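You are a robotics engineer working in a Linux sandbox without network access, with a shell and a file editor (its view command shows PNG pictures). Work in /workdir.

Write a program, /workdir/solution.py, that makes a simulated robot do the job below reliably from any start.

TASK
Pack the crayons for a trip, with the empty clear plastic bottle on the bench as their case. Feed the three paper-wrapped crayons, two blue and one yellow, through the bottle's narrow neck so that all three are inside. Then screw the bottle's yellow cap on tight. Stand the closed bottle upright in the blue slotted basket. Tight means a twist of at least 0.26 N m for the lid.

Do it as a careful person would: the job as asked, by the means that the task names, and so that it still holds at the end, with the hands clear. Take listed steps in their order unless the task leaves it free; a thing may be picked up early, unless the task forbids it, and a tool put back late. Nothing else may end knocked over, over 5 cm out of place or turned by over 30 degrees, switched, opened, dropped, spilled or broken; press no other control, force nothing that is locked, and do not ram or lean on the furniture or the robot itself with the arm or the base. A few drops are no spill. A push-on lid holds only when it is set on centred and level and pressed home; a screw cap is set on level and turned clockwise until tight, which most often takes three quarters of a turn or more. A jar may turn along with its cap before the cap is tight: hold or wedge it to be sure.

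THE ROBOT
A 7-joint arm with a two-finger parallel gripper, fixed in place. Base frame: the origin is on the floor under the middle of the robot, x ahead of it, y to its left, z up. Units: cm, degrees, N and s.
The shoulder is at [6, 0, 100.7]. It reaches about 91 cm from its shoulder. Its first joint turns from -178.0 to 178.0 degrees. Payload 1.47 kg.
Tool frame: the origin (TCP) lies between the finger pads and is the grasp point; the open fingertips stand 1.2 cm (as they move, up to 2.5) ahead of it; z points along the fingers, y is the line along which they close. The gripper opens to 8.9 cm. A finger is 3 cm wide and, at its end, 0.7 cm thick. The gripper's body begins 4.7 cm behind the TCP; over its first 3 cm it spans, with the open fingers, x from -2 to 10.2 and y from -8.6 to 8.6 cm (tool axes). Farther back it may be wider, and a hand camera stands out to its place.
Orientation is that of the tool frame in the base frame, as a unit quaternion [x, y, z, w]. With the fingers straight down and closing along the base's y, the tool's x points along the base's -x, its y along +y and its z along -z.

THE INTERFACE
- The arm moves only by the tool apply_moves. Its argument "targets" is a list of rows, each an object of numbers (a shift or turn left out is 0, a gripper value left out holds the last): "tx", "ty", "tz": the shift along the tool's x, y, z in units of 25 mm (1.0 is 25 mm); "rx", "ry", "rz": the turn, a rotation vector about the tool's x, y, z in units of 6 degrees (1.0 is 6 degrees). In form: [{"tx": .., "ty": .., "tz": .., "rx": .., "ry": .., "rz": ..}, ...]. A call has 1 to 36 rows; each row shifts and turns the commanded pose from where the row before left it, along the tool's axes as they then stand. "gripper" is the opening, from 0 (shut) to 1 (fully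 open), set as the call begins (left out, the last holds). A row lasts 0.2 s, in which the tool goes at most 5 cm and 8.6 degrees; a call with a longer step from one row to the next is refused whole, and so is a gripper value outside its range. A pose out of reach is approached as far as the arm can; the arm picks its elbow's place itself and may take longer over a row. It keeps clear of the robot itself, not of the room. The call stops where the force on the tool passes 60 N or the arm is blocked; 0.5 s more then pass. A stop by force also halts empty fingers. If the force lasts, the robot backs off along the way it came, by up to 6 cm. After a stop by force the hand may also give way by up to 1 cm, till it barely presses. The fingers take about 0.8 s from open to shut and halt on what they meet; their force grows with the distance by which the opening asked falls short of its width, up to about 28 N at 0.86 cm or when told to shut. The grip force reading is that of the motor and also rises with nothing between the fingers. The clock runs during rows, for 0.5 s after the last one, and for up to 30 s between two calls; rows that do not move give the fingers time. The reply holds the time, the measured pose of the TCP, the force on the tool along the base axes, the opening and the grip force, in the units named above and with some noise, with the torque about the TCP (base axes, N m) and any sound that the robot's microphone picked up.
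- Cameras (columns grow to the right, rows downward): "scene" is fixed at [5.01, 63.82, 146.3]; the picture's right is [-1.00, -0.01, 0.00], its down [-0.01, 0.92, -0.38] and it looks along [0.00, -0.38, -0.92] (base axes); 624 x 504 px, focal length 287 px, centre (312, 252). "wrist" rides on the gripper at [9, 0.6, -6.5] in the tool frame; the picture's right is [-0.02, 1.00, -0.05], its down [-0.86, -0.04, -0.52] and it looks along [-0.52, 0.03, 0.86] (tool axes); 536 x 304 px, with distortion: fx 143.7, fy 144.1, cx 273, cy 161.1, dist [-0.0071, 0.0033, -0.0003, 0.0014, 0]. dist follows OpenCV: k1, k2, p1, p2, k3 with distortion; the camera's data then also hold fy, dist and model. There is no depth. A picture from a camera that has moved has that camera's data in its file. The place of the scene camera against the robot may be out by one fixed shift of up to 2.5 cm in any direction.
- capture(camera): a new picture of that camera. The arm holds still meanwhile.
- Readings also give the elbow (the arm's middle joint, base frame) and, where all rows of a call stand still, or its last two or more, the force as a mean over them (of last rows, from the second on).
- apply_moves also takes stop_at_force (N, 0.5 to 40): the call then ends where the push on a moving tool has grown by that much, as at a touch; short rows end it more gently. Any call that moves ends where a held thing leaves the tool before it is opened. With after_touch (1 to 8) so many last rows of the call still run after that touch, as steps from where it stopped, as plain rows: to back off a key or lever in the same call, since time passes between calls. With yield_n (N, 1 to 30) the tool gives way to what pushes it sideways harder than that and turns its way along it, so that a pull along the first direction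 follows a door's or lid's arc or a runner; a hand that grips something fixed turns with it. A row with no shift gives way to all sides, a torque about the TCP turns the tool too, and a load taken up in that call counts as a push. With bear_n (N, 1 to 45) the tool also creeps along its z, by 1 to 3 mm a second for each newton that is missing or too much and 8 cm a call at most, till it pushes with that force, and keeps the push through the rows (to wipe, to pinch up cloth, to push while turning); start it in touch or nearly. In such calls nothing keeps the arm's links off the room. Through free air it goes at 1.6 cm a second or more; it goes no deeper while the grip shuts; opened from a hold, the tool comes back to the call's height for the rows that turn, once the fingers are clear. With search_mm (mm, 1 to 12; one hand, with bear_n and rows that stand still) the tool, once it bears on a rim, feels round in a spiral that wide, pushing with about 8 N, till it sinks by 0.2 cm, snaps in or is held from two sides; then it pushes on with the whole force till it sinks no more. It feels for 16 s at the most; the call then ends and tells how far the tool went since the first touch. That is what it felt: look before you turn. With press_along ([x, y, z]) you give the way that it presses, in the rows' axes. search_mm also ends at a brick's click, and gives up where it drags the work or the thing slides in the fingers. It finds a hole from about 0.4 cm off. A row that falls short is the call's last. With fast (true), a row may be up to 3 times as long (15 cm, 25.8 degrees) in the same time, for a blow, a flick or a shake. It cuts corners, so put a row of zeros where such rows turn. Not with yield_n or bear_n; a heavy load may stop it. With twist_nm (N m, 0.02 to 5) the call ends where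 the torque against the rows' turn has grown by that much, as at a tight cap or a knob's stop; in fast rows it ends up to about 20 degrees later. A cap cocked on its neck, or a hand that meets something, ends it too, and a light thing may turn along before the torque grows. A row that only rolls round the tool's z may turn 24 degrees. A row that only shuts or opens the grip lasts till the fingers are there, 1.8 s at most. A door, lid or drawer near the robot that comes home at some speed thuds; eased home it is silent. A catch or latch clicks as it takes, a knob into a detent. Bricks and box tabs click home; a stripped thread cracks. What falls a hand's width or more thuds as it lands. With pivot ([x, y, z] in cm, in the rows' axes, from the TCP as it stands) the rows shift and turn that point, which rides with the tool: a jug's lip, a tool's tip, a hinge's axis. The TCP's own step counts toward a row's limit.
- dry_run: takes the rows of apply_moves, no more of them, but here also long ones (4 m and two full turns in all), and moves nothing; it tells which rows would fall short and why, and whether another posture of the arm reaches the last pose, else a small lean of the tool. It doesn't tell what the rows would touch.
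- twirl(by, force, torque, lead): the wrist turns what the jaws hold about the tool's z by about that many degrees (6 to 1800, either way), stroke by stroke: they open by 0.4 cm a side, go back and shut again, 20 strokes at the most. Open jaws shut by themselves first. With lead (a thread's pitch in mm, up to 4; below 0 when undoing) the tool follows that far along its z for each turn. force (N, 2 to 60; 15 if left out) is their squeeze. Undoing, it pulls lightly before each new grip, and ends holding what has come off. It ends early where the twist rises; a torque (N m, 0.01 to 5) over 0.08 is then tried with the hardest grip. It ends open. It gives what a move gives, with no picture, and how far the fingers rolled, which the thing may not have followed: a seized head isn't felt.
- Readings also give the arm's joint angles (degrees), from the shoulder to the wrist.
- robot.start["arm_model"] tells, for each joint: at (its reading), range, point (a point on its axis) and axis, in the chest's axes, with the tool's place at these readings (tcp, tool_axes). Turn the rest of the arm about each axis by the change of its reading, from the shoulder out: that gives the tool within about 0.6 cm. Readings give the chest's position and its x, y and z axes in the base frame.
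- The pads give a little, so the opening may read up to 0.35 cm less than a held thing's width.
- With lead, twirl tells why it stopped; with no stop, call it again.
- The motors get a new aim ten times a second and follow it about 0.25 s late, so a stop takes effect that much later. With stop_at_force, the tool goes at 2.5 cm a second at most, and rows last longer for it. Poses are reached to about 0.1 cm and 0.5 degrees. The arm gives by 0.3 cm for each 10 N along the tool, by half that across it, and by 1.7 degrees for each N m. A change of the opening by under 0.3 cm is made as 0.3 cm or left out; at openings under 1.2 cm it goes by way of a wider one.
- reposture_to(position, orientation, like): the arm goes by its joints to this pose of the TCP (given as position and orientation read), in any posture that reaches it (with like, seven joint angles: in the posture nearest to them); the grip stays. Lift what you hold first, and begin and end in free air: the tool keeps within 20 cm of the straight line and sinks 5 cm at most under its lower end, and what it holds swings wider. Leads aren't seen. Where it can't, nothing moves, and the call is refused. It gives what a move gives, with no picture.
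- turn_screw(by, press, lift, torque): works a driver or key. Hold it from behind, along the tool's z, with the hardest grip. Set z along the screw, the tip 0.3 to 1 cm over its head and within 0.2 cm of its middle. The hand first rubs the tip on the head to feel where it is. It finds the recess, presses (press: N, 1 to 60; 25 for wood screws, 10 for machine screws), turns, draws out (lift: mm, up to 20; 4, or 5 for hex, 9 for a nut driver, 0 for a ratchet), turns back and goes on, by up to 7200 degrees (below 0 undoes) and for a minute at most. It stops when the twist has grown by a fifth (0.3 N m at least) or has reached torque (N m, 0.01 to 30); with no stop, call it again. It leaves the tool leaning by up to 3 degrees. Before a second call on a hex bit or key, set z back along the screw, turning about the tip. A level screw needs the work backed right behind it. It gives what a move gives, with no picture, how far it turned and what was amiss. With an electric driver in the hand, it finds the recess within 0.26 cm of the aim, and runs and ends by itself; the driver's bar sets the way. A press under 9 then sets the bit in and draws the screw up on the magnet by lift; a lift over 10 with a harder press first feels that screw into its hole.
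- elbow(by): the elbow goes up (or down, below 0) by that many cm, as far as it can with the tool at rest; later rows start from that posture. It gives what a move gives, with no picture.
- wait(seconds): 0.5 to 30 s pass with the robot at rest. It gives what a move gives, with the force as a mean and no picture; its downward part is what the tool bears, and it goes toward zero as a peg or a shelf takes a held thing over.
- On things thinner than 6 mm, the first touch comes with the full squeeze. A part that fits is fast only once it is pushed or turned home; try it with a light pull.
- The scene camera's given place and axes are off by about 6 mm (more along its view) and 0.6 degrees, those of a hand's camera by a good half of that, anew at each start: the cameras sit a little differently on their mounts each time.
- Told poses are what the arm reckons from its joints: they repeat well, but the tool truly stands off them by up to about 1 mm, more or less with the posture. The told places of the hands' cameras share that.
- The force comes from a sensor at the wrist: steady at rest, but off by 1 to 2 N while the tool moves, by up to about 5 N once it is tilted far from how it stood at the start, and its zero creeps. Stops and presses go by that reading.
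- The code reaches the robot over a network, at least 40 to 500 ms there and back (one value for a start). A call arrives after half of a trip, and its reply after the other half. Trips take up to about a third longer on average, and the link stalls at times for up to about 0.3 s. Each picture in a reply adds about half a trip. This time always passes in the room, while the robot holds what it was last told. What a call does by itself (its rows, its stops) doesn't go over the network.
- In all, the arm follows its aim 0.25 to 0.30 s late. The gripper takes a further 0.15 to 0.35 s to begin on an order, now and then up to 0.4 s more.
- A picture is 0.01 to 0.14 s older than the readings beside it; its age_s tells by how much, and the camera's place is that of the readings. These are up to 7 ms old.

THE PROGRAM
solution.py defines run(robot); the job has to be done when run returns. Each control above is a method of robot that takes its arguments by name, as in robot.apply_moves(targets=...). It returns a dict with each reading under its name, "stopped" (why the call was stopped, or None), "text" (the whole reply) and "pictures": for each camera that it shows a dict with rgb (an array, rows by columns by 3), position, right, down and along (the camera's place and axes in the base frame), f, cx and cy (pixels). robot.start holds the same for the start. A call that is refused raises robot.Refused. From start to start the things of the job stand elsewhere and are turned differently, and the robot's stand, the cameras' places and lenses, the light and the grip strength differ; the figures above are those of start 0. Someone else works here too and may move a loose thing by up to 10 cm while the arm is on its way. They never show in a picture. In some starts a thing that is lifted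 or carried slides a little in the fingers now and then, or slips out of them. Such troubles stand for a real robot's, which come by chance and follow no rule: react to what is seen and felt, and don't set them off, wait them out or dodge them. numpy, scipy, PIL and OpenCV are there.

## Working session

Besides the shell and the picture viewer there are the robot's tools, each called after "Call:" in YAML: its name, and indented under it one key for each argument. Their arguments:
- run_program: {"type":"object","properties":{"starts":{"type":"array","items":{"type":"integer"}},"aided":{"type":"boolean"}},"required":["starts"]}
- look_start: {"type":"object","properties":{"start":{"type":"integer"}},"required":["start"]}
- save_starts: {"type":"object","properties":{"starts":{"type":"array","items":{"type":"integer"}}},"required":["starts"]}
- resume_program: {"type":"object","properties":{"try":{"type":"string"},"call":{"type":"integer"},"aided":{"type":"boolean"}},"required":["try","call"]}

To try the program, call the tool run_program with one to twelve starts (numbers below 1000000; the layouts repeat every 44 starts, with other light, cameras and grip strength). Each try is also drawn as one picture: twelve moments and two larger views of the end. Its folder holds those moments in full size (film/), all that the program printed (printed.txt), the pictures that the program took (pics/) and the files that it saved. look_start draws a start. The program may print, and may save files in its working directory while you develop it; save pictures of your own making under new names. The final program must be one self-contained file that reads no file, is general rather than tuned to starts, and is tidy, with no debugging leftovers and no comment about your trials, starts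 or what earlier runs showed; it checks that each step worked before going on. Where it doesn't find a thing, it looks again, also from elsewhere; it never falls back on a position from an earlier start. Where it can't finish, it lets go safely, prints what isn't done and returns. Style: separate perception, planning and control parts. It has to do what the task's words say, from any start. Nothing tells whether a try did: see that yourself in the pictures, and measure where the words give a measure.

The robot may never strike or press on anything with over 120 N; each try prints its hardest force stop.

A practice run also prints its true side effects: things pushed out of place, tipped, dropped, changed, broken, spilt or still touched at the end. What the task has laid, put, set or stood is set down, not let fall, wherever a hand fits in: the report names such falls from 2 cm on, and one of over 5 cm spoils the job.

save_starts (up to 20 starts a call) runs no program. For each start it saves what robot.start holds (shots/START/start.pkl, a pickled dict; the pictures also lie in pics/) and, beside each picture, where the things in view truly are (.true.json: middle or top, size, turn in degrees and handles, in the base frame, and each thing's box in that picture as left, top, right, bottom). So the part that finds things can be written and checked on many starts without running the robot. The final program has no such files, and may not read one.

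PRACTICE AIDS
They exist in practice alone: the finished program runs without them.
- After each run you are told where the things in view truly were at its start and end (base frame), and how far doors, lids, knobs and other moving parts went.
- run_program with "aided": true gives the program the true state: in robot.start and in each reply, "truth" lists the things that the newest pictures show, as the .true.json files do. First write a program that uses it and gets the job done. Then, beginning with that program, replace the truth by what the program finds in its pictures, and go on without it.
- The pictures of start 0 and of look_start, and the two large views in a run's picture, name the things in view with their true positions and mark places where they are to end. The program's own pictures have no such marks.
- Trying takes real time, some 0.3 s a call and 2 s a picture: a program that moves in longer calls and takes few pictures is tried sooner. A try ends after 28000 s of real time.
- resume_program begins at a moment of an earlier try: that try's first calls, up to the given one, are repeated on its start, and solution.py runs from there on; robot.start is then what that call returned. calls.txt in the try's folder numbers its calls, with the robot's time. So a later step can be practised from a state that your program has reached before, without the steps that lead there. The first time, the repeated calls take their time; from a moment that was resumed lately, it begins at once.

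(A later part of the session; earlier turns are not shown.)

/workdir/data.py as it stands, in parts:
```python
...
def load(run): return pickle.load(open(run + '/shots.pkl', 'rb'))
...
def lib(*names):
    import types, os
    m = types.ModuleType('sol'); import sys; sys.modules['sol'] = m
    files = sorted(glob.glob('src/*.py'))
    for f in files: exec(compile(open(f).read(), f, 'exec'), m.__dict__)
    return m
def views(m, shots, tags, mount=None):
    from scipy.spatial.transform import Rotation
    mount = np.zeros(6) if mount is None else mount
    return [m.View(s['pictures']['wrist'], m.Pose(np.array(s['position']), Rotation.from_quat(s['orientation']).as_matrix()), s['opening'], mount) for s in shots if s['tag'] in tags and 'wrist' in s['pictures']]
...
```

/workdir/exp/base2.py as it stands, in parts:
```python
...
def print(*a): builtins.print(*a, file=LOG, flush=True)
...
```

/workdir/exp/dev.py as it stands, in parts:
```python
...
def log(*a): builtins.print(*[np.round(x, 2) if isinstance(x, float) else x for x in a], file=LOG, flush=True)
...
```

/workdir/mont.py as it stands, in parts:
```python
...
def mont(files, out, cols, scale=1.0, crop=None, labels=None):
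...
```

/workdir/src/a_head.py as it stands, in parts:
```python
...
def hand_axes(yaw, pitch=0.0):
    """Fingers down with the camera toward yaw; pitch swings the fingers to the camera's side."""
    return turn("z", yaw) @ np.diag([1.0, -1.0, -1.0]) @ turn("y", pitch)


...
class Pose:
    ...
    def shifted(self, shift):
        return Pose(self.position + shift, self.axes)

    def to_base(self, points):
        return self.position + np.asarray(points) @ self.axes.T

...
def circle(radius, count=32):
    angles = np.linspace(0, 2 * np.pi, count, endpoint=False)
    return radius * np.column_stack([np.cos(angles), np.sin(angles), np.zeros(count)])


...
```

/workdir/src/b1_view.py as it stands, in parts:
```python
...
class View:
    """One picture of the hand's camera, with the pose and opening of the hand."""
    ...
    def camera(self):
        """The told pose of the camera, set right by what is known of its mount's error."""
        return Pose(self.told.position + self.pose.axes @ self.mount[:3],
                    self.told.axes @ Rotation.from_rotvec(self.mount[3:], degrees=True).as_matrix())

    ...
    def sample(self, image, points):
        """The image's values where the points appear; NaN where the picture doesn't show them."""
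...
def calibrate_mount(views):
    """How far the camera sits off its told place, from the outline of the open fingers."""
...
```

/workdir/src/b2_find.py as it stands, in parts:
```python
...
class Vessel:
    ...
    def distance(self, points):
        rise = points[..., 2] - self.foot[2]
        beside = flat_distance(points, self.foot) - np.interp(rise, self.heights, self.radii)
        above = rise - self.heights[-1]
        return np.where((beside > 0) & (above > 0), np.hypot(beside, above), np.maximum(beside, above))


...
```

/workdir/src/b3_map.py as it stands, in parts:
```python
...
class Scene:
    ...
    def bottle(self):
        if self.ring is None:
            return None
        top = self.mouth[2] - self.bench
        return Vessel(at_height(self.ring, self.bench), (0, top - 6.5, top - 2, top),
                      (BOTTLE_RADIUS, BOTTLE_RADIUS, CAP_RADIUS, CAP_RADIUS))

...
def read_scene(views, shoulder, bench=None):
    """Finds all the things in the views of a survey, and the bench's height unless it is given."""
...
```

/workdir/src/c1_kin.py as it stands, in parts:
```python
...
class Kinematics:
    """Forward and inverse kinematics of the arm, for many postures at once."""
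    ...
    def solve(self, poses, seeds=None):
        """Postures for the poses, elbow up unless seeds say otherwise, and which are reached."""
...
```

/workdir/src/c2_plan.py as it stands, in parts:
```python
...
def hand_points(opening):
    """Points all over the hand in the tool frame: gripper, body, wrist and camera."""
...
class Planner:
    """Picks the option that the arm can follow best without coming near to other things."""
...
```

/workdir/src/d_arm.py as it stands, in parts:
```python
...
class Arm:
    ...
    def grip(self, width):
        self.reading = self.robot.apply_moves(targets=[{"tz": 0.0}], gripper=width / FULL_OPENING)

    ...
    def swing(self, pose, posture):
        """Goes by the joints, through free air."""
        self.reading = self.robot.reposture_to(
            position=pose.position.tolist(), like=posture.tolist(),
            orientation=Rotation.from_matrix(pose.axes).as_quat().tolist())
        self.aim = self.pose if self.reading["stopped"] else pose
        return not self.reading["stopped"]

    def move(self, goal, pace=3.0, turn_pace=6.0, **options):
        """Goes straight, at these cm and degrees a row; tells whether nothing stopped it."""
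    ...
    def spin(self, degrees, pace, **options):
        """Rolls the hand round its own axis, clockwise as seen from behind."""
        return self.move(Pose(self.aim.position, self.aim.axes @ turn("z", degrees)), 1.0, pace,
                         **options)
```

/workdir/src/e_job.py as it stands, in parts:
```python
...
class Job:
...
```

```bash
cd /workdir && cat src/d_arm.py src/e_job.py exp/dev.py
```

```text
# ======================================================================================
# Control
# ======================================================================================

class Setback(Exception):
    """A step didn't work."""


class Arm:
    """The robot's calls, in terms of poses in the base frame."""

    def __init__(self, robot):
        self.robot, self.reading = robot, robot.start
        self.aim = self.pose
        self.mount, self.zero = np.zeros(6), np.zeros(2)

    @property
    def pose(self):
        return Pose(np.array(self.reading["position"]),
                    Rotation.from_quat(self.reading["orientation"]).as_matrix())

    @property
    def posture(self):
        return np.array(self.reading["joint angles"])

    @property
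    def opening(self):
        return self.reading["opening"]

    @property
    def load(self):
        """The upward force on the tool and the torque against a clockwise turn."""
        return np.array([self.reading["ft_force"][2], self.reading["moment"][2]]) - self.zero

    def look(self):
        picture = self.robot.capture(camera="wrist")["pictures"]["wrist"]
        return View(picture, self.pose, self.opening, self.mount)

    def grip(self, width):
        self.reading = self.robot.apply_moves(targets=[{"tz": 0.0}], gripper=width / FULL_OPENING)

    def rest(self):
        self.reading = self.robot.wait(seconds=0.5)
        return self.load

    def tare(self):
        self.zero = self.zero + np.mean([self.rest(), self.rest()], 0)

    def swing(self, pose, posture):
        """Goes by the joints, through free air."""
        self.reading = self.robot.reposture_to(
            position=pose.position.tolist(), like=posture.tolist(),
            orientation=Rotation.from_matrix(pose.axes).as_quat().tolist())
        self.aim = self.pose if self.reading["stopped"] else pose
        return not self.reading["stopped"]

    def move(self, goal, pace=3.0, turn_pace=6.0, **options):
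        """Goes straight, at these cm and degrees a row; tells whether nothing stopped it."""
        shift = goal.position - self.aim.position
        twist = Rotation.from_matrix(self.aim.axes.T @ goal.axes).as_rotvec(degrees=True)
        count = int(max(np.linalg.norm(shift) / pace, np.linalg.norm(twist) / turn_pace)) + 1
        rows = []
        for done in np.arange(count) / count:
            axes = self.aim.axes @ Rotation.from_rotvec(done * twist, degrees=True).as_matrix()
            step = np.r_[shift @ axes / 2.5, twist / 6] / count
            rows.append(dict(zip(("tx", "ty", "tz", "rx", "ry", "rz"), step.tolist())))
        for first in range(0, count, 36):
            self.reading = self.robot.apply_moves(targets=rows[first:first + 36], **options)
            if self.reading["stopped"] or "out of reach" in self.reading["text"]:
                self.aim = self.pose
                return False
        self.aim = goal
        return True

    def settle(self, goal):
        """Goes a short way and takes out what the arm is off by."""
        self.move(goal, pace=1.0, turn_pace=4.0)
        pose = self.pose
        self.move(Pose(self.aim.position + goal.position - pose.position,
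                       goal.axes @ pose.axes.T @ self.aim.axes))

    def rise(self, height, pace=1.0):
        return self.move(self.aim.shifted(height * UP), pace)

    def touch_down(self, depth, force=2.5, pace=0.15):
        """Sinks gently by at most this much; tells whether it met something."""
        self.move(self.aim.shifted(-depth * UP), pace, stop_at_force=force)
        return bool(self.reading["stopped"])

    def press(self, place, force):
        """Bears down with this force, aiming off for the arm's sag to stay upright over the place."""
        for _ in range(10):
            pose, now = self.pose, self.load[0]
            goal = float(np.clip(force, now - 20, now + min(max(now, 6), 14)))
            upright = Pose(at_height(place, pose.position[2]), hand_axes(bearing(pose.axes[:, 0])))
            sag = self.aim.position - pose.position
            bend = Rotation.from_matrix(self.aim.axes @ pose.axes.T).as_rotvec()
            if now > 5:
                sag, bend = sag * goal / now, bend * [goal / now, goal / now, min(goal / now, 1)]
            else:
                sag = sag - 0.05 * (goal - now) * UP
            aim = Pose(upright.position + sag, Rotation.from_rotvec(bend).as_matrix() @ upright.axes)
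            if not self.move(aim, 0.3, 1.5):
                return False
            if goal == force and abs(self.load[0] - force) < 1.2:
                return True
        return False

    def spin(self, degrees, pace, **options):
        """Rolls the hand round its own axis, clockwise as seen from behind."""
        return self.move(Pose(self.aim.position, self.aim.axes @ turn("z", degrees)), 1.0, pace,
                         **options)


# ======================================================================================
# The job
# ======================================================================================

CRAYON_OPENING, CAP_OPENING = 3.0, 5.0


@dataclass
class Hold:
    """A thing in the fingers: the grasp, its width, and the point of it that leads (tool frame)."""
    thing: str
    grasp: object
    width: float
    lead: np.ndarray
    colour: str = "yellow"

    @property
    def points(self):
        return np.vstack([hand_points(self.width), self.lead])


class Job:
    def __init__(self, robot):
        self.arm = Arm(robot)
        self.kinematics = Kinematics(robot.start)
        self.planner = Planner(self.kinematics)
        self.scene = None
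        self.site = None
        self.hold = None
        self.packed = []
        self.capped = self.tight = self.stowed = False
        self.footprints = np.empty((0, 3))

    # ---- Getting about and looking ----

    def plan(self, scene, options, points, what):
        option = self.planner.choose(scene, options, self.arm.posture, points)
        if option is None:
            raise Setback(f"the hand has no clear way to {what}")
        log('PLAN', what, option.label, option.cost, option.posture)
        return option

    def go_to(self, option, points):
        """Swings through free air to the option's entry and goes in to its first pose."""
        self.withdraw()
        for pose, posture in self.planner.waypoints(self.scene, self.arm.posture, option, points):
            if not self.arm.swing(pose, posture):
                raise Setback("the arm was stopped on its way")
        self.site = option
        if not self.arm.move(option.poses[0]):
            raise Setback("the arm was stopped on its way")

    def withdraw(self):
        """Goes up and back out to free air the way the hand came in."""
        site, self.site = self.site, None
        if site is None:
            return
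        first, entry = site.poses[0].position, site.entry.position
        if self.arm.aim.position[2] < first[2] - 0.2:
            self.arm.rise(first[2] - self.arm.aim.position[2])
        left = entry[2] - self.arm.aim.position[2]
        if left > 0.5:
            self.arm.move(self.arm.aim.shifted((entry - first) * left / (entry[2] - first[2])))

    def survey(self, shift=0.0):
        self.withdraw()
        if self.hold is None:
            self.arm.grip(FULL_OPENING)
        poses, views = survey_poses(self.kinematics.shoulder, shift), []
        for pose, posture, reached in zip(poses, *self.kinematics.solve(poses)):
            if reached and self.arm.swing(pose, posture):
                views.append(self.arm.look())
        if self.scene is None:
            self.arm.mount[:] = calibrate_mount(views)
        self.scene = read_scene(views, self.kinematics.shoulder, self.scene and self.scene.bench)
        self.footprints = np.vstack([self.footprints, self.scene.footprints()])
        log('SCENE', self.scene.bench, self.scene.basket, 'ring', self.scene.ring, 'cap', self.scene.cap, [(c.place, round(c.yaw), c.colour, round(float(c.score), 2)) for c in self.scene.crayons[:4]])

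    def sight_ring(self):
        """Measures the neck anew; tells whether it is about where it was thought to be."""
        found = find_rings(self.arm.look(), self.scene.ring[2], self.scene.ring)
        if not found:
            raise Setback("the bottle isn't where it was")
        log('RING', found[0].place, found[0].score)
        shift, self.scene.ring = flat_distance(found[0].place, self.scene.ring), found[0].place
        return shift < 1.5

    def check_hold(self):
        if abs(self.arm.opening - self.hold.width) > 0.3:
            raise Setback(f"the {self.hold.thing} slipped")

    def lay_down(self):
        """Lays what is held on a free spot; it stays low on the way if it is low now."""
        scene, arm, hold = self.scene, self.arm, self.hold
        spots = free_spots(scene, self.footprints, self.kinematics.shoulder, arm.pose.position)
        rests = [(pinch_pose(spot + 0.1 * UP, yaw, hold.grasp.pitch), cost)
                 for (spot, cost), yaw in product(spots, bearing(arm.pose.axes[:, 0]) + YAWS[::2])]
        points, option = hand_points(hold.width + 1.5), None
        if arm.pose.position[2] < scene.bench + 10:
            options = [Option(poses_between(rest.shifted(lift * UP), arm.pose.shifted(lift * UP), 7)
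                              + [rest], cost + lift / 4, rest)
                       for (rest, cost), lift in product(rests, (1.5, 7.0))
                       if rest.axes[:, 1] @ arm.pose.axes[:, 1] > -0.1]
            option = self.planner.choose(scene, options, arm.posture, points)
            log('LOW', option and option.cost)
        if option and option.cost < 25:
            arm.move(option.poses[-2], 0.6)
            self.site = option
            arm.move(option.poses[0], 1.5, 5.0)
        else:
            options = [Option([rest.shifted(HOVER * UP), rest], cost, rest) for rest, cost in rests]
            option = self.plan(scene, options, points, "a free spot")
            self.go_to(option, hold.points)
        arm.touch_down(arm.pose.position[2] - option.label.position[2] + 0.3, pace=0.25)
        arm.grip(arm.opening + 0.4)
        arm.grip(arm.opening + 1.2)
        self.hold = None
        arm.rise(HOVER)
        arm.grip(CAP_OPENING)
        view, near = arm.look(), arm.pose.to_base(hold.lead)
        if hold.thing == "cap":
            scene.cap = best_place(find_caps(view, scene.bench, near))
        else:
            scene.crayons[:0] = [seen for seen in find_crayons(view, scene.bench, near, scene.vessels)
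                                 if flat_distance(seen.place, near) < 7][:1]

    # ---- The crayons ----

    def pick_crayon(self):
        scene, arm, points = self.scene, self.arm, hand_points(CRAYON_OPENING + 0.5)
        if not scene.crayons:
            raise Setback("a crayon isn't to be seen")
        crayon = scene.crayons.pop(0)
        options = [Option([pose.shifted(HOVER * UP), pose], grasp.cost, grasp)
                   for grasp in CRAYON_GRASPS for pose in [grasp.pose(crayon, scene.bench)]]
        option = self.plan(scene, options, points, "a crayon")
        self.withdraw()
        arm.grip(CRAYON_OPENING + 1.0)
        self.go_to(option, points)
        found = [seen for seen in find_crayons(arm.look(), scene.bench, crayon.place)
                 if agree(seen, crayon)]
        if not found:
            raise Setback("a crayon isn't where it was")
        crayon = replace(found[0], yaw=crayon.yaw + (found[0].yaw - crayon.yaw + 90) % 180 - 90)
        log('CRAYON', crayon.place, crayon.yaw, crayon.score)
        grasp = option.label
        arm.move(grasp.pose(crayon, scene.bench + 0.9), 1.0, gripper=CRAYON_OPENING / FULL_OPENING)
        touched = arm.touch_down(2.0)
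        level = arm.pose.to_base(points)[:, 2].min()
        if not touched or abs(level - scene.bench) > 0.6:
            raise Setback("the fingers didn't get down to the bench")
        scene.bench = level
        log('BENCH', scene.bench)
        arm.rise(0.06)
        arm.grip(0.0)
        if not 0.5 < arm.opening < 1.2:
            arm.grip(CRAYON_OPENING)
            raise Setback("the fingers missed a crayon")
        reach = grasp.offset + CRAYON_LENGTH / 2
        end = (crayon.place - grasp.offset * heading(crayon.yaw + 180 * grasp.flip)
               + reach * heading(bearing(arm.pose.axes[:, 0])))
        lead = arm.pose.to_tool(at_height(end, scene.bench + CRAYON_RADIUS)) * [1, 0, 1]
        self.hold = Hold("crayon", grasp, arm.opening, lead, crayon.colour)
        log('HOLD', lead - 4.6 * turn("y", -grasp.pitch)[:, 0])
        arm.look()

    def feed_crayon(self):
        scene, arm, hold = self.scene, self.arm, self.hold
        pitch = hold.grasp.pitch
        depth = CRAYON_LENGTH / 2 + hold.grasp.offset - 3.0 * np.cos(np.radians(pitch)) - 0.8

        def poses(yaw):
            return [Pose.placing(hold.lead, scene.mouth + height * UP, hand_axes(yaw, pitch - 90 + lean))
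                    for height, lean in ((5.0, 60 - pitch), (1.5, 0.0), (-depth, 0.0))]

        option = self.plan(replace(scene, ring=None), [Option(poses(yaw), 0.0, yaw) for yaw in YAWS],
                           hold.points, "the bottle")
        self.go_to(option, hold.points)
        self.check_hold()
        if not self.sight_ring():
            return
        arm.move(poses(option.label)[1], 1.0, 5.0)
        self.check_hold()
        arm.look()
        if arm.touch_down(depth + 1.5, 2.5, 0.3):
            raise Setback("a crayon caught on the neck")
        if not ring_shows(arm.look(), scene.ring):
            raise Setback("the bottle isn't under the crayon")
        arm.grip(2.2)
        self.hold = None
        self.packed.append(hold.colour)
        arm.look()
        arm.move(poses(option.label)[1], 1.0, 5.0)
        arm.move(poses(option.label)[0], 1.0, 5.0)

    # ---- The cap ----

    def pick_cap(self):
        scene, arm, points = self.scene, self.arm, hand_points(CAP_OPENING)
        if scene.cap is None:
            raise Setback("the cap isn't to be seen")
        options = [Option([pose.shifted(HOVER * UP), pose], grasp.cost, grasp)
                   for grasp in CAP_GRASPS for pose in [grasp.pose(scene.cap, scene.bench)]]
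        option = self.plan(replace(scene, cap=None), options, points, "the cap")
        self.withdraw()
        arm.grip(CAP_OPENING)
        self.go_to(option, points)
        cap = best_place(find_caps(arm.look(), scene.bench, scene.cap))
        log('CAP', cap)
        if cap is None or flat_distance(cap, scene.cap) > 1.5:
            raise Setback("the cap isn't where it was")
        arm.settle(option.label.pose(cap, scene.bench + 1.6))
        arm.touch_down(1.6, pace=0.3)
        arm.grip(0.0)
        if abs(arm.opening - 2 * CAP_RADIUS) > 0.4:
            arm.grip(CAP_OPENING)
            raise Setback("the fingers missed the cap")
        lead = arm.pose.to_tool(at_height(cap, scene.bench)) * [1, 0, 1]
        self.hold, scene.cap = Hold("cap", option.label, arm.opening, lead), None
        log('HOLD', lead)
        arm.look()

    def set_cap_on(self):
        held = self.hold.lead
        scene, arm, points = self.scene, self.arm, hand_points(self.arm.opening)
        outward = bearing(scene.ring - self.kinematics.shoulder)

        def pose(yaw, height):
            return Pose.placing(held, scene.mouth + height * UP, hand_axes(outward + yaw))

        option = self.plan(replace(scene, ring=None), [Option([pose(0, 5.5), pose(0, 0)])], points, "the neck")
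        self.go_to(option, points)
        seen = find_rings(arm.look(), scene.ring[2], scene.ring)[:1]
        arm.move(pose(150, 5.5), 3.0, 8.0)
        seen += find_rings(arm.look(), scene.ring[2], scene.ring)[:1]
        scene.ring = best_place(seen)
        log('RING', seen, scene.ring)
        arm.settle(pose(150, 0.6))
        arm.look()
        arm.tare()
        arm.touch_down(1.8)
        log('ON', arm.pose.to_base(held) - scene.mouth)
        arm.look()
        self.run_cap_down()
        log('DOWN', arm.pose.to_base(held) - scene.mouth)
        self.hold, self.capped = None, True

    def run_cap_down(self):
        arm, axis = self.arm, self.arm.pose.position
        for force, degrees in ((4, 90), (8, 100), (12, 110)):
            arm.press(axis, force)
            arm.spin(degrees, 12.0, twist_nm=0.2)

    def regrip(self):
        arm, axis = self.arm, self.scene.ring
        arm.press(axis, 2.0)
        arm.grip(arm.opening + 0.4)
        arm.grip(arm.opening + 0.9)
        arm.spin(-140 - arm.posture[6], 22.0)
        arm.settle(Pose(at_height(axis, arm.pose.position[2]), hand_axes(bearing(arm.pose.axes[:, 0]))))
        arm.tare()
        arm.look()
        arm.grip(0.0)

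    def tighten(self):
        arm, axis, force = self.arm, self.scene.ring, 20.0
        self.regrip()
        for _ in range(12):
            arm.press(axis, force)
            arm.spin(40, 3.0, twist_nm=float(max(0.38 - arm.load[1], 0.05)))
            push, twist = arm.load
            log('TWIST', push, twist, '%.4f' % (twist / push), arm.rest())
            if twist > 0.32 or force >= 56:
                break
            if twist > 0.0028 * push:
                force = min(push * 0.38 / twist, 56.0)
        arm.press(axis, 2.0)
        self.tight = True

    def stow(self):
        scene, arm = self.scene, self.arm
        foot = arm.pose.to_tool(at_height(scene.ring, scene.bench))
        points = np.vstack([hand_points(arm.opening)] + [foot + circle(BOTTLE_RADIUS, 12) - z * UP for z in (0, 7, 14)])
        arm.rise(3.0)
        arm.look()
        arm.rise(23.0, 2.0)
        self.site = None
        arm.look()
        outward = bearing(scene.basket.foot - self.kinematics.shoulder)
        arm.move(Pose.placing(foot, scene.basket.foot + 25 * UP, Rotation.from_rotvec(-15 * heading(outward + 90), degrees=True).as_matrix() @ arm.aim.axes), 2.0)
        arm.look()
        arm.move(Pose.placing(foot, scene.basket.foot + 2 * UP, hand_axes(bearing(arm.pose.axes[:, 0]))), 1.5)
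        arm.tare()
        arm.touch_down(3.0)
        arm.look()
        arm.grip(arm.opening + 0.4)
        arm.rest()
        arm.grip(6.0)
        arm.rise(6.0)
        arm.look()
        self.stowed = True

    def next_step(self):
        if self.hold and not self.hold.grasp.final:
            return self.lay_down
        if self.hold:
            return self.feed_crayon if self.hold.thing == "crayon" else self.set_cap_on
        if len(self.packed) < 3:
            return self.pick_crayon
        if not self.capped:
            return self.pick_cap
        return self.stow if self.tight else self.tighten

    def do(self):
        self.survey()
        setbacks = 0
        for _ in range(30):
            if self.stowed:
                break
            try:
                self.next_step()()
            except Setback as setback:
                log('SETBACK', setback)
                self.arm.look()
                setbacks += 1
                if setbacks > 2:
                    return
                if self.hold and self.arm.opening < 0.4:
                    self.hold = None
                self.survey((-1) ** setbacks * 6.0)


def run(robot):
    Job(robot).do()


# ---- development wrapper ----
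import pickle, builtins, time as _time, traceback, inspect
np.set_printoptions(precision=2, suppress=True, linewidth=200)
LOG = open('log.txt', 'w')
def log(*a): builtins.print(*[np.round(x, 2) if isinstance(x, float) else x for x in a], file=LOG, flush=True)
class Spy:
    def __init__(s, robot):
        s.r = robot; s.start = robot.start; s.Refused = robot.Refused; s.last = robot.start; s.shots = []; s.n = 0; s.truth = []; s.pic = 0
    def where(s):
        return '>'.join(f.function for f in inspect.stack(0)[2:6][::-1] if f.function not in ('run', '_run', 'attempt', 'do', '<listcomp>', '<module>', 'main'))
    def __getattr__(s, name):
        def call(**kw):
            try: r = getattr(s.r, name)(**kw)
            except s.r.Refused as e:
                log('REFUSED', s.where(), name, e); raise
            s.n += 1
            if name == 'capture':
                s.pic += 1; s.truth = r.get('truth') or []
                s.shots.append({**{k: v for k, v in s.last.items() if k != 'pictures'}, **r, 'tag': s.where(), 'n': s.n})
                if 'survey' not in s.where(): log('%3d' % s.n, '   shot', len(s.shots) - 1, s.where(), s.held())
            else:
                s.last = r
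                extra = [l for l in r['text'].split('\n') if l.split(':')[0] not in ('time', 'position', 'orientation', 'ft_force', 'moment', 'opening', 'gripper_force', 'joint angles', 'elbow', 'chest position', 'chest axes') and not l.startswith(('joints allow', 'mean force'))]
                if 'survey' not in s.where() or r['stopped']:
                    log('%3d' % s.n, r['time'], s.where(), np.array(r['position']), 'F', np.array(r['ft_force']).round(1), 'Mz', r['moment'][2], 'op', r['opening'], 'q' + str(np.array(r['joint angles']).astype(int)) if name == 'reposture_to' else '', ' | '.join(extra)[:160])
            return r
        return call
    def held(s):
        P = Pose(np.array(s.last['position']), Rotation.from_quat(s.last['orientation']).as_matrix()); out = ''
        for t in s.truth:
            if t['name'] in ('crayon', 'lid') and np.linalg.norm(P.to_tool(t['centre'])) < 6: out += ' HELD %s %s tilt %s' % (t['name'], P.to_tool(t['centre']), t['tilt'])
        return out
_run = run
def run(robot):
    global SPY
    SPY = Spy(robot); t0 = _time.process_time()
    try: _run(SPY)
    except Exception: log(traceback.format_exc()); raise
    finally:
        log('cpu', _time.process_time() - t0)
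        pickle.dump(SPY.shots, open('shots.pkl', 'wb'))
```

```bash
cd /workdir && cat data.py build.py ed.py shots.py && cat exp/t_plan.py && ls runs/017_start0 runs/017_start0/film
```

```text
import pickle, glob, numpy as np, cv2
np.set_printoptions(precision=2, suppress=True, linewidth=170)
RUNS = sorted(glob.glob('runs/013_*') + glob.glob('runs/014_*'), key=lambda s: int(s.split('start')[1]))
def load(run): return pickle.load(open(run + '/shots.pkl', 'rb'))
def truths(shots):
    out = []
    for s in shots:
        for t in s.get('truth') or []:
            if 'centre' not in t: continue
            if not any(o['name'] == t['name'] and np.linalg.norm(np.subtract(o['centre'], t['centre'])) < 0.5 for o in out): out.append(t)
    return out
def bgr(s, cam='wrist'): return np.ascontiguousarray(np.asarray(s['pictures'][cam]['rgb'])[..., ::-1])
def lib(*names):
    import types, os
    m = types.ModuleType('sol'); import sys; sys.modules['sol'] = m
    files = sorted(glob.glob('src/*.py'))
    for f in files: exec(compile(open(f).read(), f, 'exec'), m.__dict__)
    return m
def views(m, shots, tags, mount=None):
    from scipy.spatial.transform import Rotation
    mount = np.zeros(6) if mount is None else mount
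    return [m.View(s['pictures']['wrist'], m.Pose(np.array(s['position']), Rotation.from_quat(s['orientation']).as_matrix()), s['opening'], mount) for s in shots if s['tag'] in tags and 'wrist' in s['pictures']]
def show_colour(c):
    L, Y, G = np.moveaxis(np.nan_to_num(c, nan=-0.0), -1, 0)
    b = L - 2 * Y / 3; r = L + Y / 3 - G / 2; g = L + Y / 3 + G / 2
    im = np.clip(np.exp(np.dstack([b, g, r])) * 160, 0, 255).astype(np.uint8)
    im[np.isnan(c[..., 0])] = (80, 0, 80)
    return im
import sys, glob
open('solution.py','w').write((''.join(open(f).read() for f in sorted(glob.glob('src/*.py')) + sys.argv[1:])).rstrip('\n') + '\n')
def sub(f, *pairs):
    s = open(f).read()
    for a, b in zip(pairs[::2], pairs[1::2]):
        assert s.count(a) >= 1, (f, a)
        s = s.replace(a, b)
    open(f, 'w').write(s)
def cut(f, a, b, new):
    s = open(f).read(); i = s.index(a); j = s.index(b, i + 1) if b else len(s)
    open(f, 'w').write(s[:i] + new + s[j:])
import sys; from data import *; from mont import mont
run=glob.glob('runs/'+sys.argv[1])[0]; S=load(run); idx=eval('list(np.r_[%s])'%sys.argv[2]); cols=int(sys.argv[3]) if len(sys.argv)>3 else 3
sc=float(sys.argv[4]) if len(sys.argv)>4 else 0.9
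def br(im): return np.clip(im*(150/np.percentile(im,70)),0,255).astype(np.uint8)
mont([br(bgr(S[i],list(S[i]['pictures'])[0])) for i in idx],'tmp/m.png',cols,sc,labels=[str(i) for i in idx])
import sys,time; sys.path.insert(0,'.')
from data import *
from dataclasses import replace
m=lib()
for r in RUNS:
    S=load(r); mount=m.calibrate_mount(views(m,S,('survey',))); V=views(m,S,('survey',),mount)
    sc=m.read_scene(V); K=m.Kinematics(S[0]); P=m.Planner(K); q=np.array(S[0]['joint angles'])
    for c in sc.crayons[:3]:
        t0=time.time(); s2=replace(sc,crayons=[o for o in sc.crayons if o is not c])
        a=P.choose(s2,[(g.pose(c,sc.bench),g.cost) for g in m.CRAYON_GRASPS],q,m.hand_points(3.2),4)
        print(r[9:],'r %.0f'%m.flat_distance(c.place,K.shoulder),'%.1fs'%(time.time()-t0),a and (m.CRAYON_GRASPS[a.choice],round(float(a.cost),1),(a.entry.position-a.goal.position).round(),a.posture.round()))
print(K.low,K.high,K.points)
runs/017_start0:
calls.txt
film
film.png
log.txt
pics
printed.txt
shots.pkl
solution.py

runs/017_start0/film:
00_0s.png
01_17s.png
02_33s.png
03_56s.png
04_75s.png
05_94s.png
06_114s.png
07_134s.png
08_165s.png
09_194s.png
10_230s.png
11_264s.png
```

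```bash
cd /workdir && cat > exp/t_cap0.py <<'E'
import sys,time; sys.path.insert(0,'.')
from data import *
from dataclasses import replace
m=lib()
S=load('runs/017_start0'); tags={s['tag'] for s in S}; print(tags)
S1=S[:19]
mount=m.calibrate_mount(views(m,S1,tags)); V=views(m,S1,tags,mount)
K=m.Kinematics(pickle.load(open('shots/0/start.pkl','rb'))); P=m.Planner(K)
sc=m.read_scene(V,K.shoulder); sc.crayons=[]
pts=m.hand_points(5.0)
rows=[]
for g in m.CAP_GRASPS:
    pose=g.pose(sc.cap,sc.bench); p=np.vstack([pose.to_base(pts),pose.shifted(4*m.UP).to_base(pts)])
    high=p[:,2]>sc.bench+7
    rows.append((min(sc.bottle.distance(p).min(),sc.basket.distance(p).min()),g,sc.bottle.distance(p).min(),sc.basket.distance(p).min(),sc.clutter.distance(p[high]).min(), pts[sc.bottle.distance(p).argmin()%len(pts)], pts[sc.basket.distance(p).argmin()%len(pts)]))
for r in sorted(rows,key=lambda r:-r[0])[:14]: print(r[1],np.round(r[2:5],1),r[5],r[6])
E
python3 exp/t_cap0.py
```

```text
{'pick_crayon>look', 'feed_crayon>look', 'survey>look', 'feed_crayon>sight_ring>look', 'look'}
CapGrasp(yaw=np.float64(255.0), pitch=-12.0) [0.7 0.6 2.1] [ 2.2  5.5 -8. ] [ -6.   -2.5 -12.7]
CapGrasp(yaw=np.float64(150.0), pitch=-12.0) [0.7 0.6 2.7] [ 1.   -7.25 -7.5 ] [ -6.    2.5 -12.7]
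CapGrasp(yaw=np.float64(240.0), pitch=-12.0) [0.7 0.5 2.5] [  2.49   4.3  -13.  ] [-6.  -2.5 -9. ]
CapGrasp(yaw=np.float64(165.0), pitch=-12.0) [0.7 0.4 2.4] [  2.49  -4.3  -13.  ] [-6.   2.5 -9. ]
CapGrasp(yaw=np.float64(300.0), pitch=50.0) [0.8 0.3 2. ] [ 1.    7.25 -4.  ] [ 1.   -7.25 -4.  ]
CapGrasp(yaw=np.float64(105.0), pitch=50.0) [0.7 0.3 1.4] [ 1.   -7.25 -4.  ] [ 1.    7.25 -4.  ]
CapGrasp(yaw=np.float64(135.0), pitch=-12.0) [-0.2 -0.3  1.7] [ 1.   -7.25 -7.5 ] [-1.    7.25 -7.5 ]
CapGrasp(yaw=np.float64(315.0), pitch=12.0) [-0.2 -0.3  1.7] [-1.    7.25 -7.5 ] [ 1.   -7.25 -7.5 ]
CapGrasp(yaw=np.float64(90.0), pitch=12.0) [-0.2 -0.3  0.6] [-1.   -7.25 -7.5 ] [ 1.    7.25 -7.5 ]
CapGrasp(yaw=np.float64(270.0), pitch=-12.0) [-0.2 -0.3  0.6] [ 1.    7.25 -7.5 ] [-1.   -7.25 -7.5 ]
CapGrasp(yaw=np.float64(315.0), pitch=50.0) [-0.4  1.4  3.2] [-1.    7.25 -4.  ] [11.5 -2.5 -6. ]
CapGrasp(yaw=np.float64(300.0), pitch=38.0) [ 0.4 -0.4  1.7] [ 1.    7.25 -4.  ] [ 1.   -7.25 -4.  ]
CapGrasp(yaw=np.float64(105.0), pitch=38.0) [ 0.3 -0.4  0.9] [ 1.   -7.25 -4.  ] [ 1.    7.25 -4.  ]
CapGrasp(yaw=np.float64(315.0), pitch=25.0) [-0.4  0.3  2.1] [-1.    7.25 -7.5 ] [ 1.   -7.25 -4.  ]
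```

View /workdir/runs/017_start0/film.png

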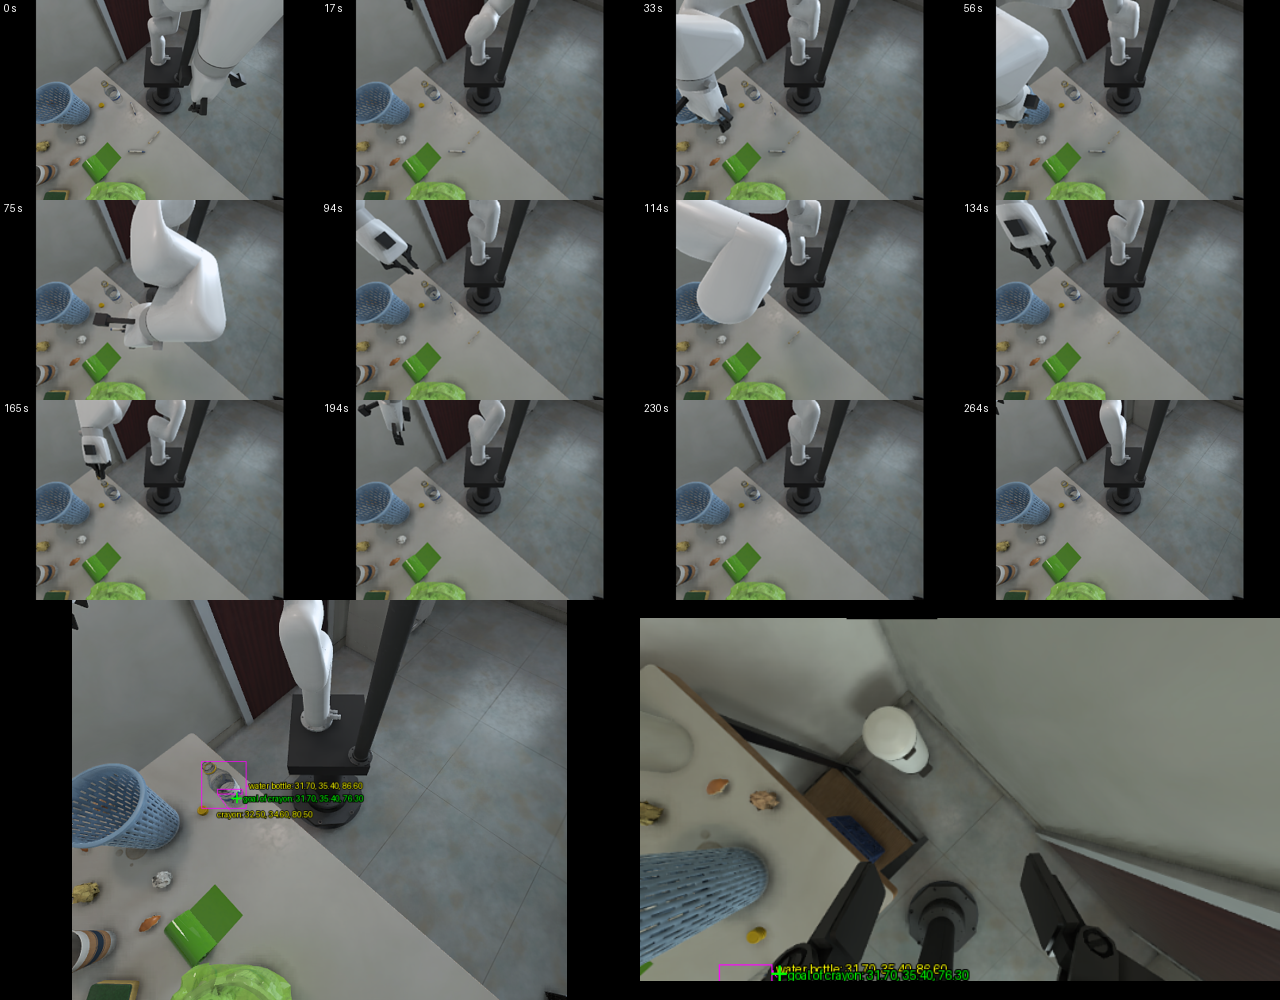

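```bash
cd /workdir && cat > exp/outline.py <<'E'

def _run(robot):
    job = Job(robot); arm = job.arm
    pose = Pose(np.array([5, 62.7, 112.4]), hand_axes(90, 68))
    q, ok = job.kinematics.solve([pose]); log(q, ok)
    arm.swing(pose, q[0])
    for w in (8.9, 5.0, 4.0, 3.0, 2.0, 0.8):
        arm.grip(w); robot.capture(camera='scene')
    arm.grip(4.0)
    for k in range(6):
        arm.spin(28 if k == 5 else 30, 20); robot.capture(camera='scene')
    arm.spin(-88, 20)
    for d in ((10, 0, 0), (-20, 0, 0)):
        arm.move(arm.aim.shifted(np.array(d))); robot.capture(camera='scene')
E
python3 build.py exp/dev.py exp/outline.py
```

```text
(no output)
```

Call:
run_program:
  starts: [0]
  aided: true

```text
start 0: the program ran to its end; ended at 31 s after 31 calls; force stops 0; side effects: none; picture: runs/018_start0/film.png
truly, at the start (base frame, cm): crayon middle [16.7, 66.3, 76.3], turned 179.0 degrees; bottle top [31.7, 35.3, 76.3], turned -170.0 degrees; crayon middle [7.4, 58.5, 76.3], turned -131.0 degrees; crayon middle [21.2, 41.7, 76.3], turned 116.0 degrees; water bottle middle [31.7, 35.3, 86.6], turned -170.0 degrees
truly, at the end (base frame, cm): crayon middle [16.7, 66.3, 76.3], turned 179.0 degrees; bottle top [31.7, 35.3, 76.3], turned -170.0 degrees; crayon middle [7.4, 58.5, 76.3], turned -131.0 degrees; crayon middle [21.2, 41.7, 76.3], turned 116.0 degrees; water bottle middle [31.7, 35.3, 86.6], turned -170.0 degrees; green basket's bag middle [19.3, 87.8, 89.8]; green basket's bag drawstring middle [19.4, 88.6, 90.1]; waste basket middle [19.5, 87.7, 86.5], turned 49.0 degrees
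```

```bash
cd /workdir && cat > exp/t_outline.py <<'E'
import sys; sys.path.insert(0,'.')
from data import *; from mont import mont
from scipy.spatial.transform import Rotation
m=lib(); S=load('runs/018_start0')
ims=[]
for i in eval(sys.argv[1]):
    s=S[i]; P=m.Pose(np.array(s['position']),Rotation.from_quat(s['orientation']).as_matrix())
    v=m.View(s['pictures']['scene'],P,s['opening'],np.zeros(6))
    # rectified view on plane through tool axis facing the camera
    z=P.axes[:,2]; d=P.to_base([0,0,-12])-v.camera.position; u=np.cross(d,z); u/=np.linalg.norm(u)
    a,b=np.meshgrid(np.arange(-14,14,0.05),np.arange(-32,4,0.05))
    im=np.nan_to_num(v.sample(v.rgb,P.position+a[...,None]*u+b[...,None]*z))
    im=np.ascontiguousarray(np.clip(255*(im/200)**0.6,0,255).astype(np.uint8)[...,::-1])
    for x in range(-14,14,2):
        for y in range(-32,4,2):
            cv2.circle(im,((x+14)*20,(y+32)*20),2 if x%10==0 or y%10==0 else 1,(0,0,255) if x%10==0 or y%10==0 else (0,255,255),-1)
    ims.append(im); print(i,s['opening'],'u in tool',u@P.axes)
mont(ims,'tmp/m.png',3,1.0)
E
python3 exp/t_outline.py "[1,3,9]"
```

```text
1 5.0 u in tool [0. 1. 0.]
3 3.01 u in tool [0. 1. 0.]
9 3.99 u in tool [ 0.86 -0.5   0.  ]
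```

View /workdir/tmp/m.png

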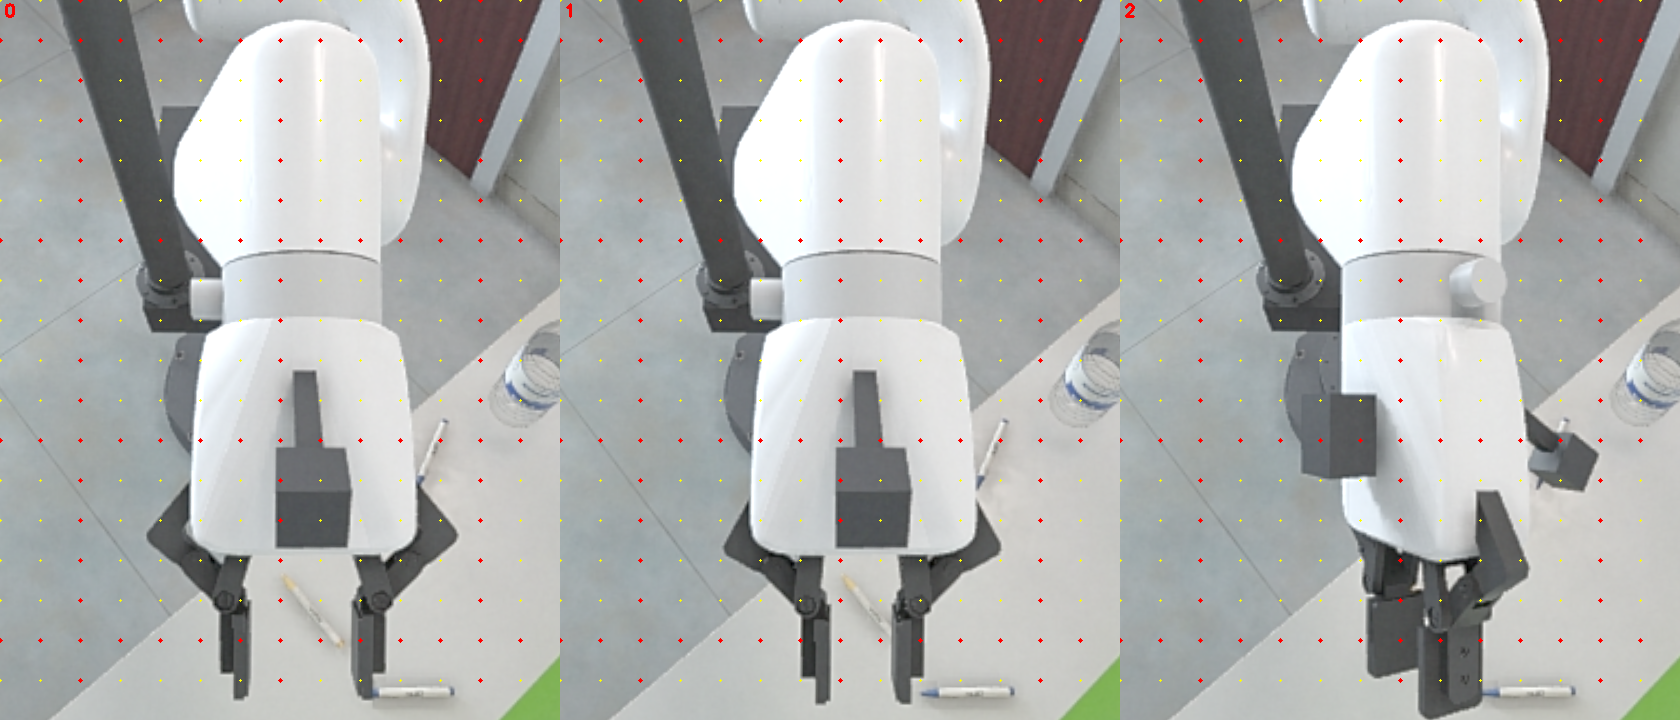

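```bash
cd /workdir && python3 exp/t_outline.py "[8,11,5]"
```

```text
8 3.99 u in tool [1. 0. 0.]
11 3.99 u in tool [ 0.03 -1.    0.  ]
5 0.8 u in tool [0. 1. 0.]
```

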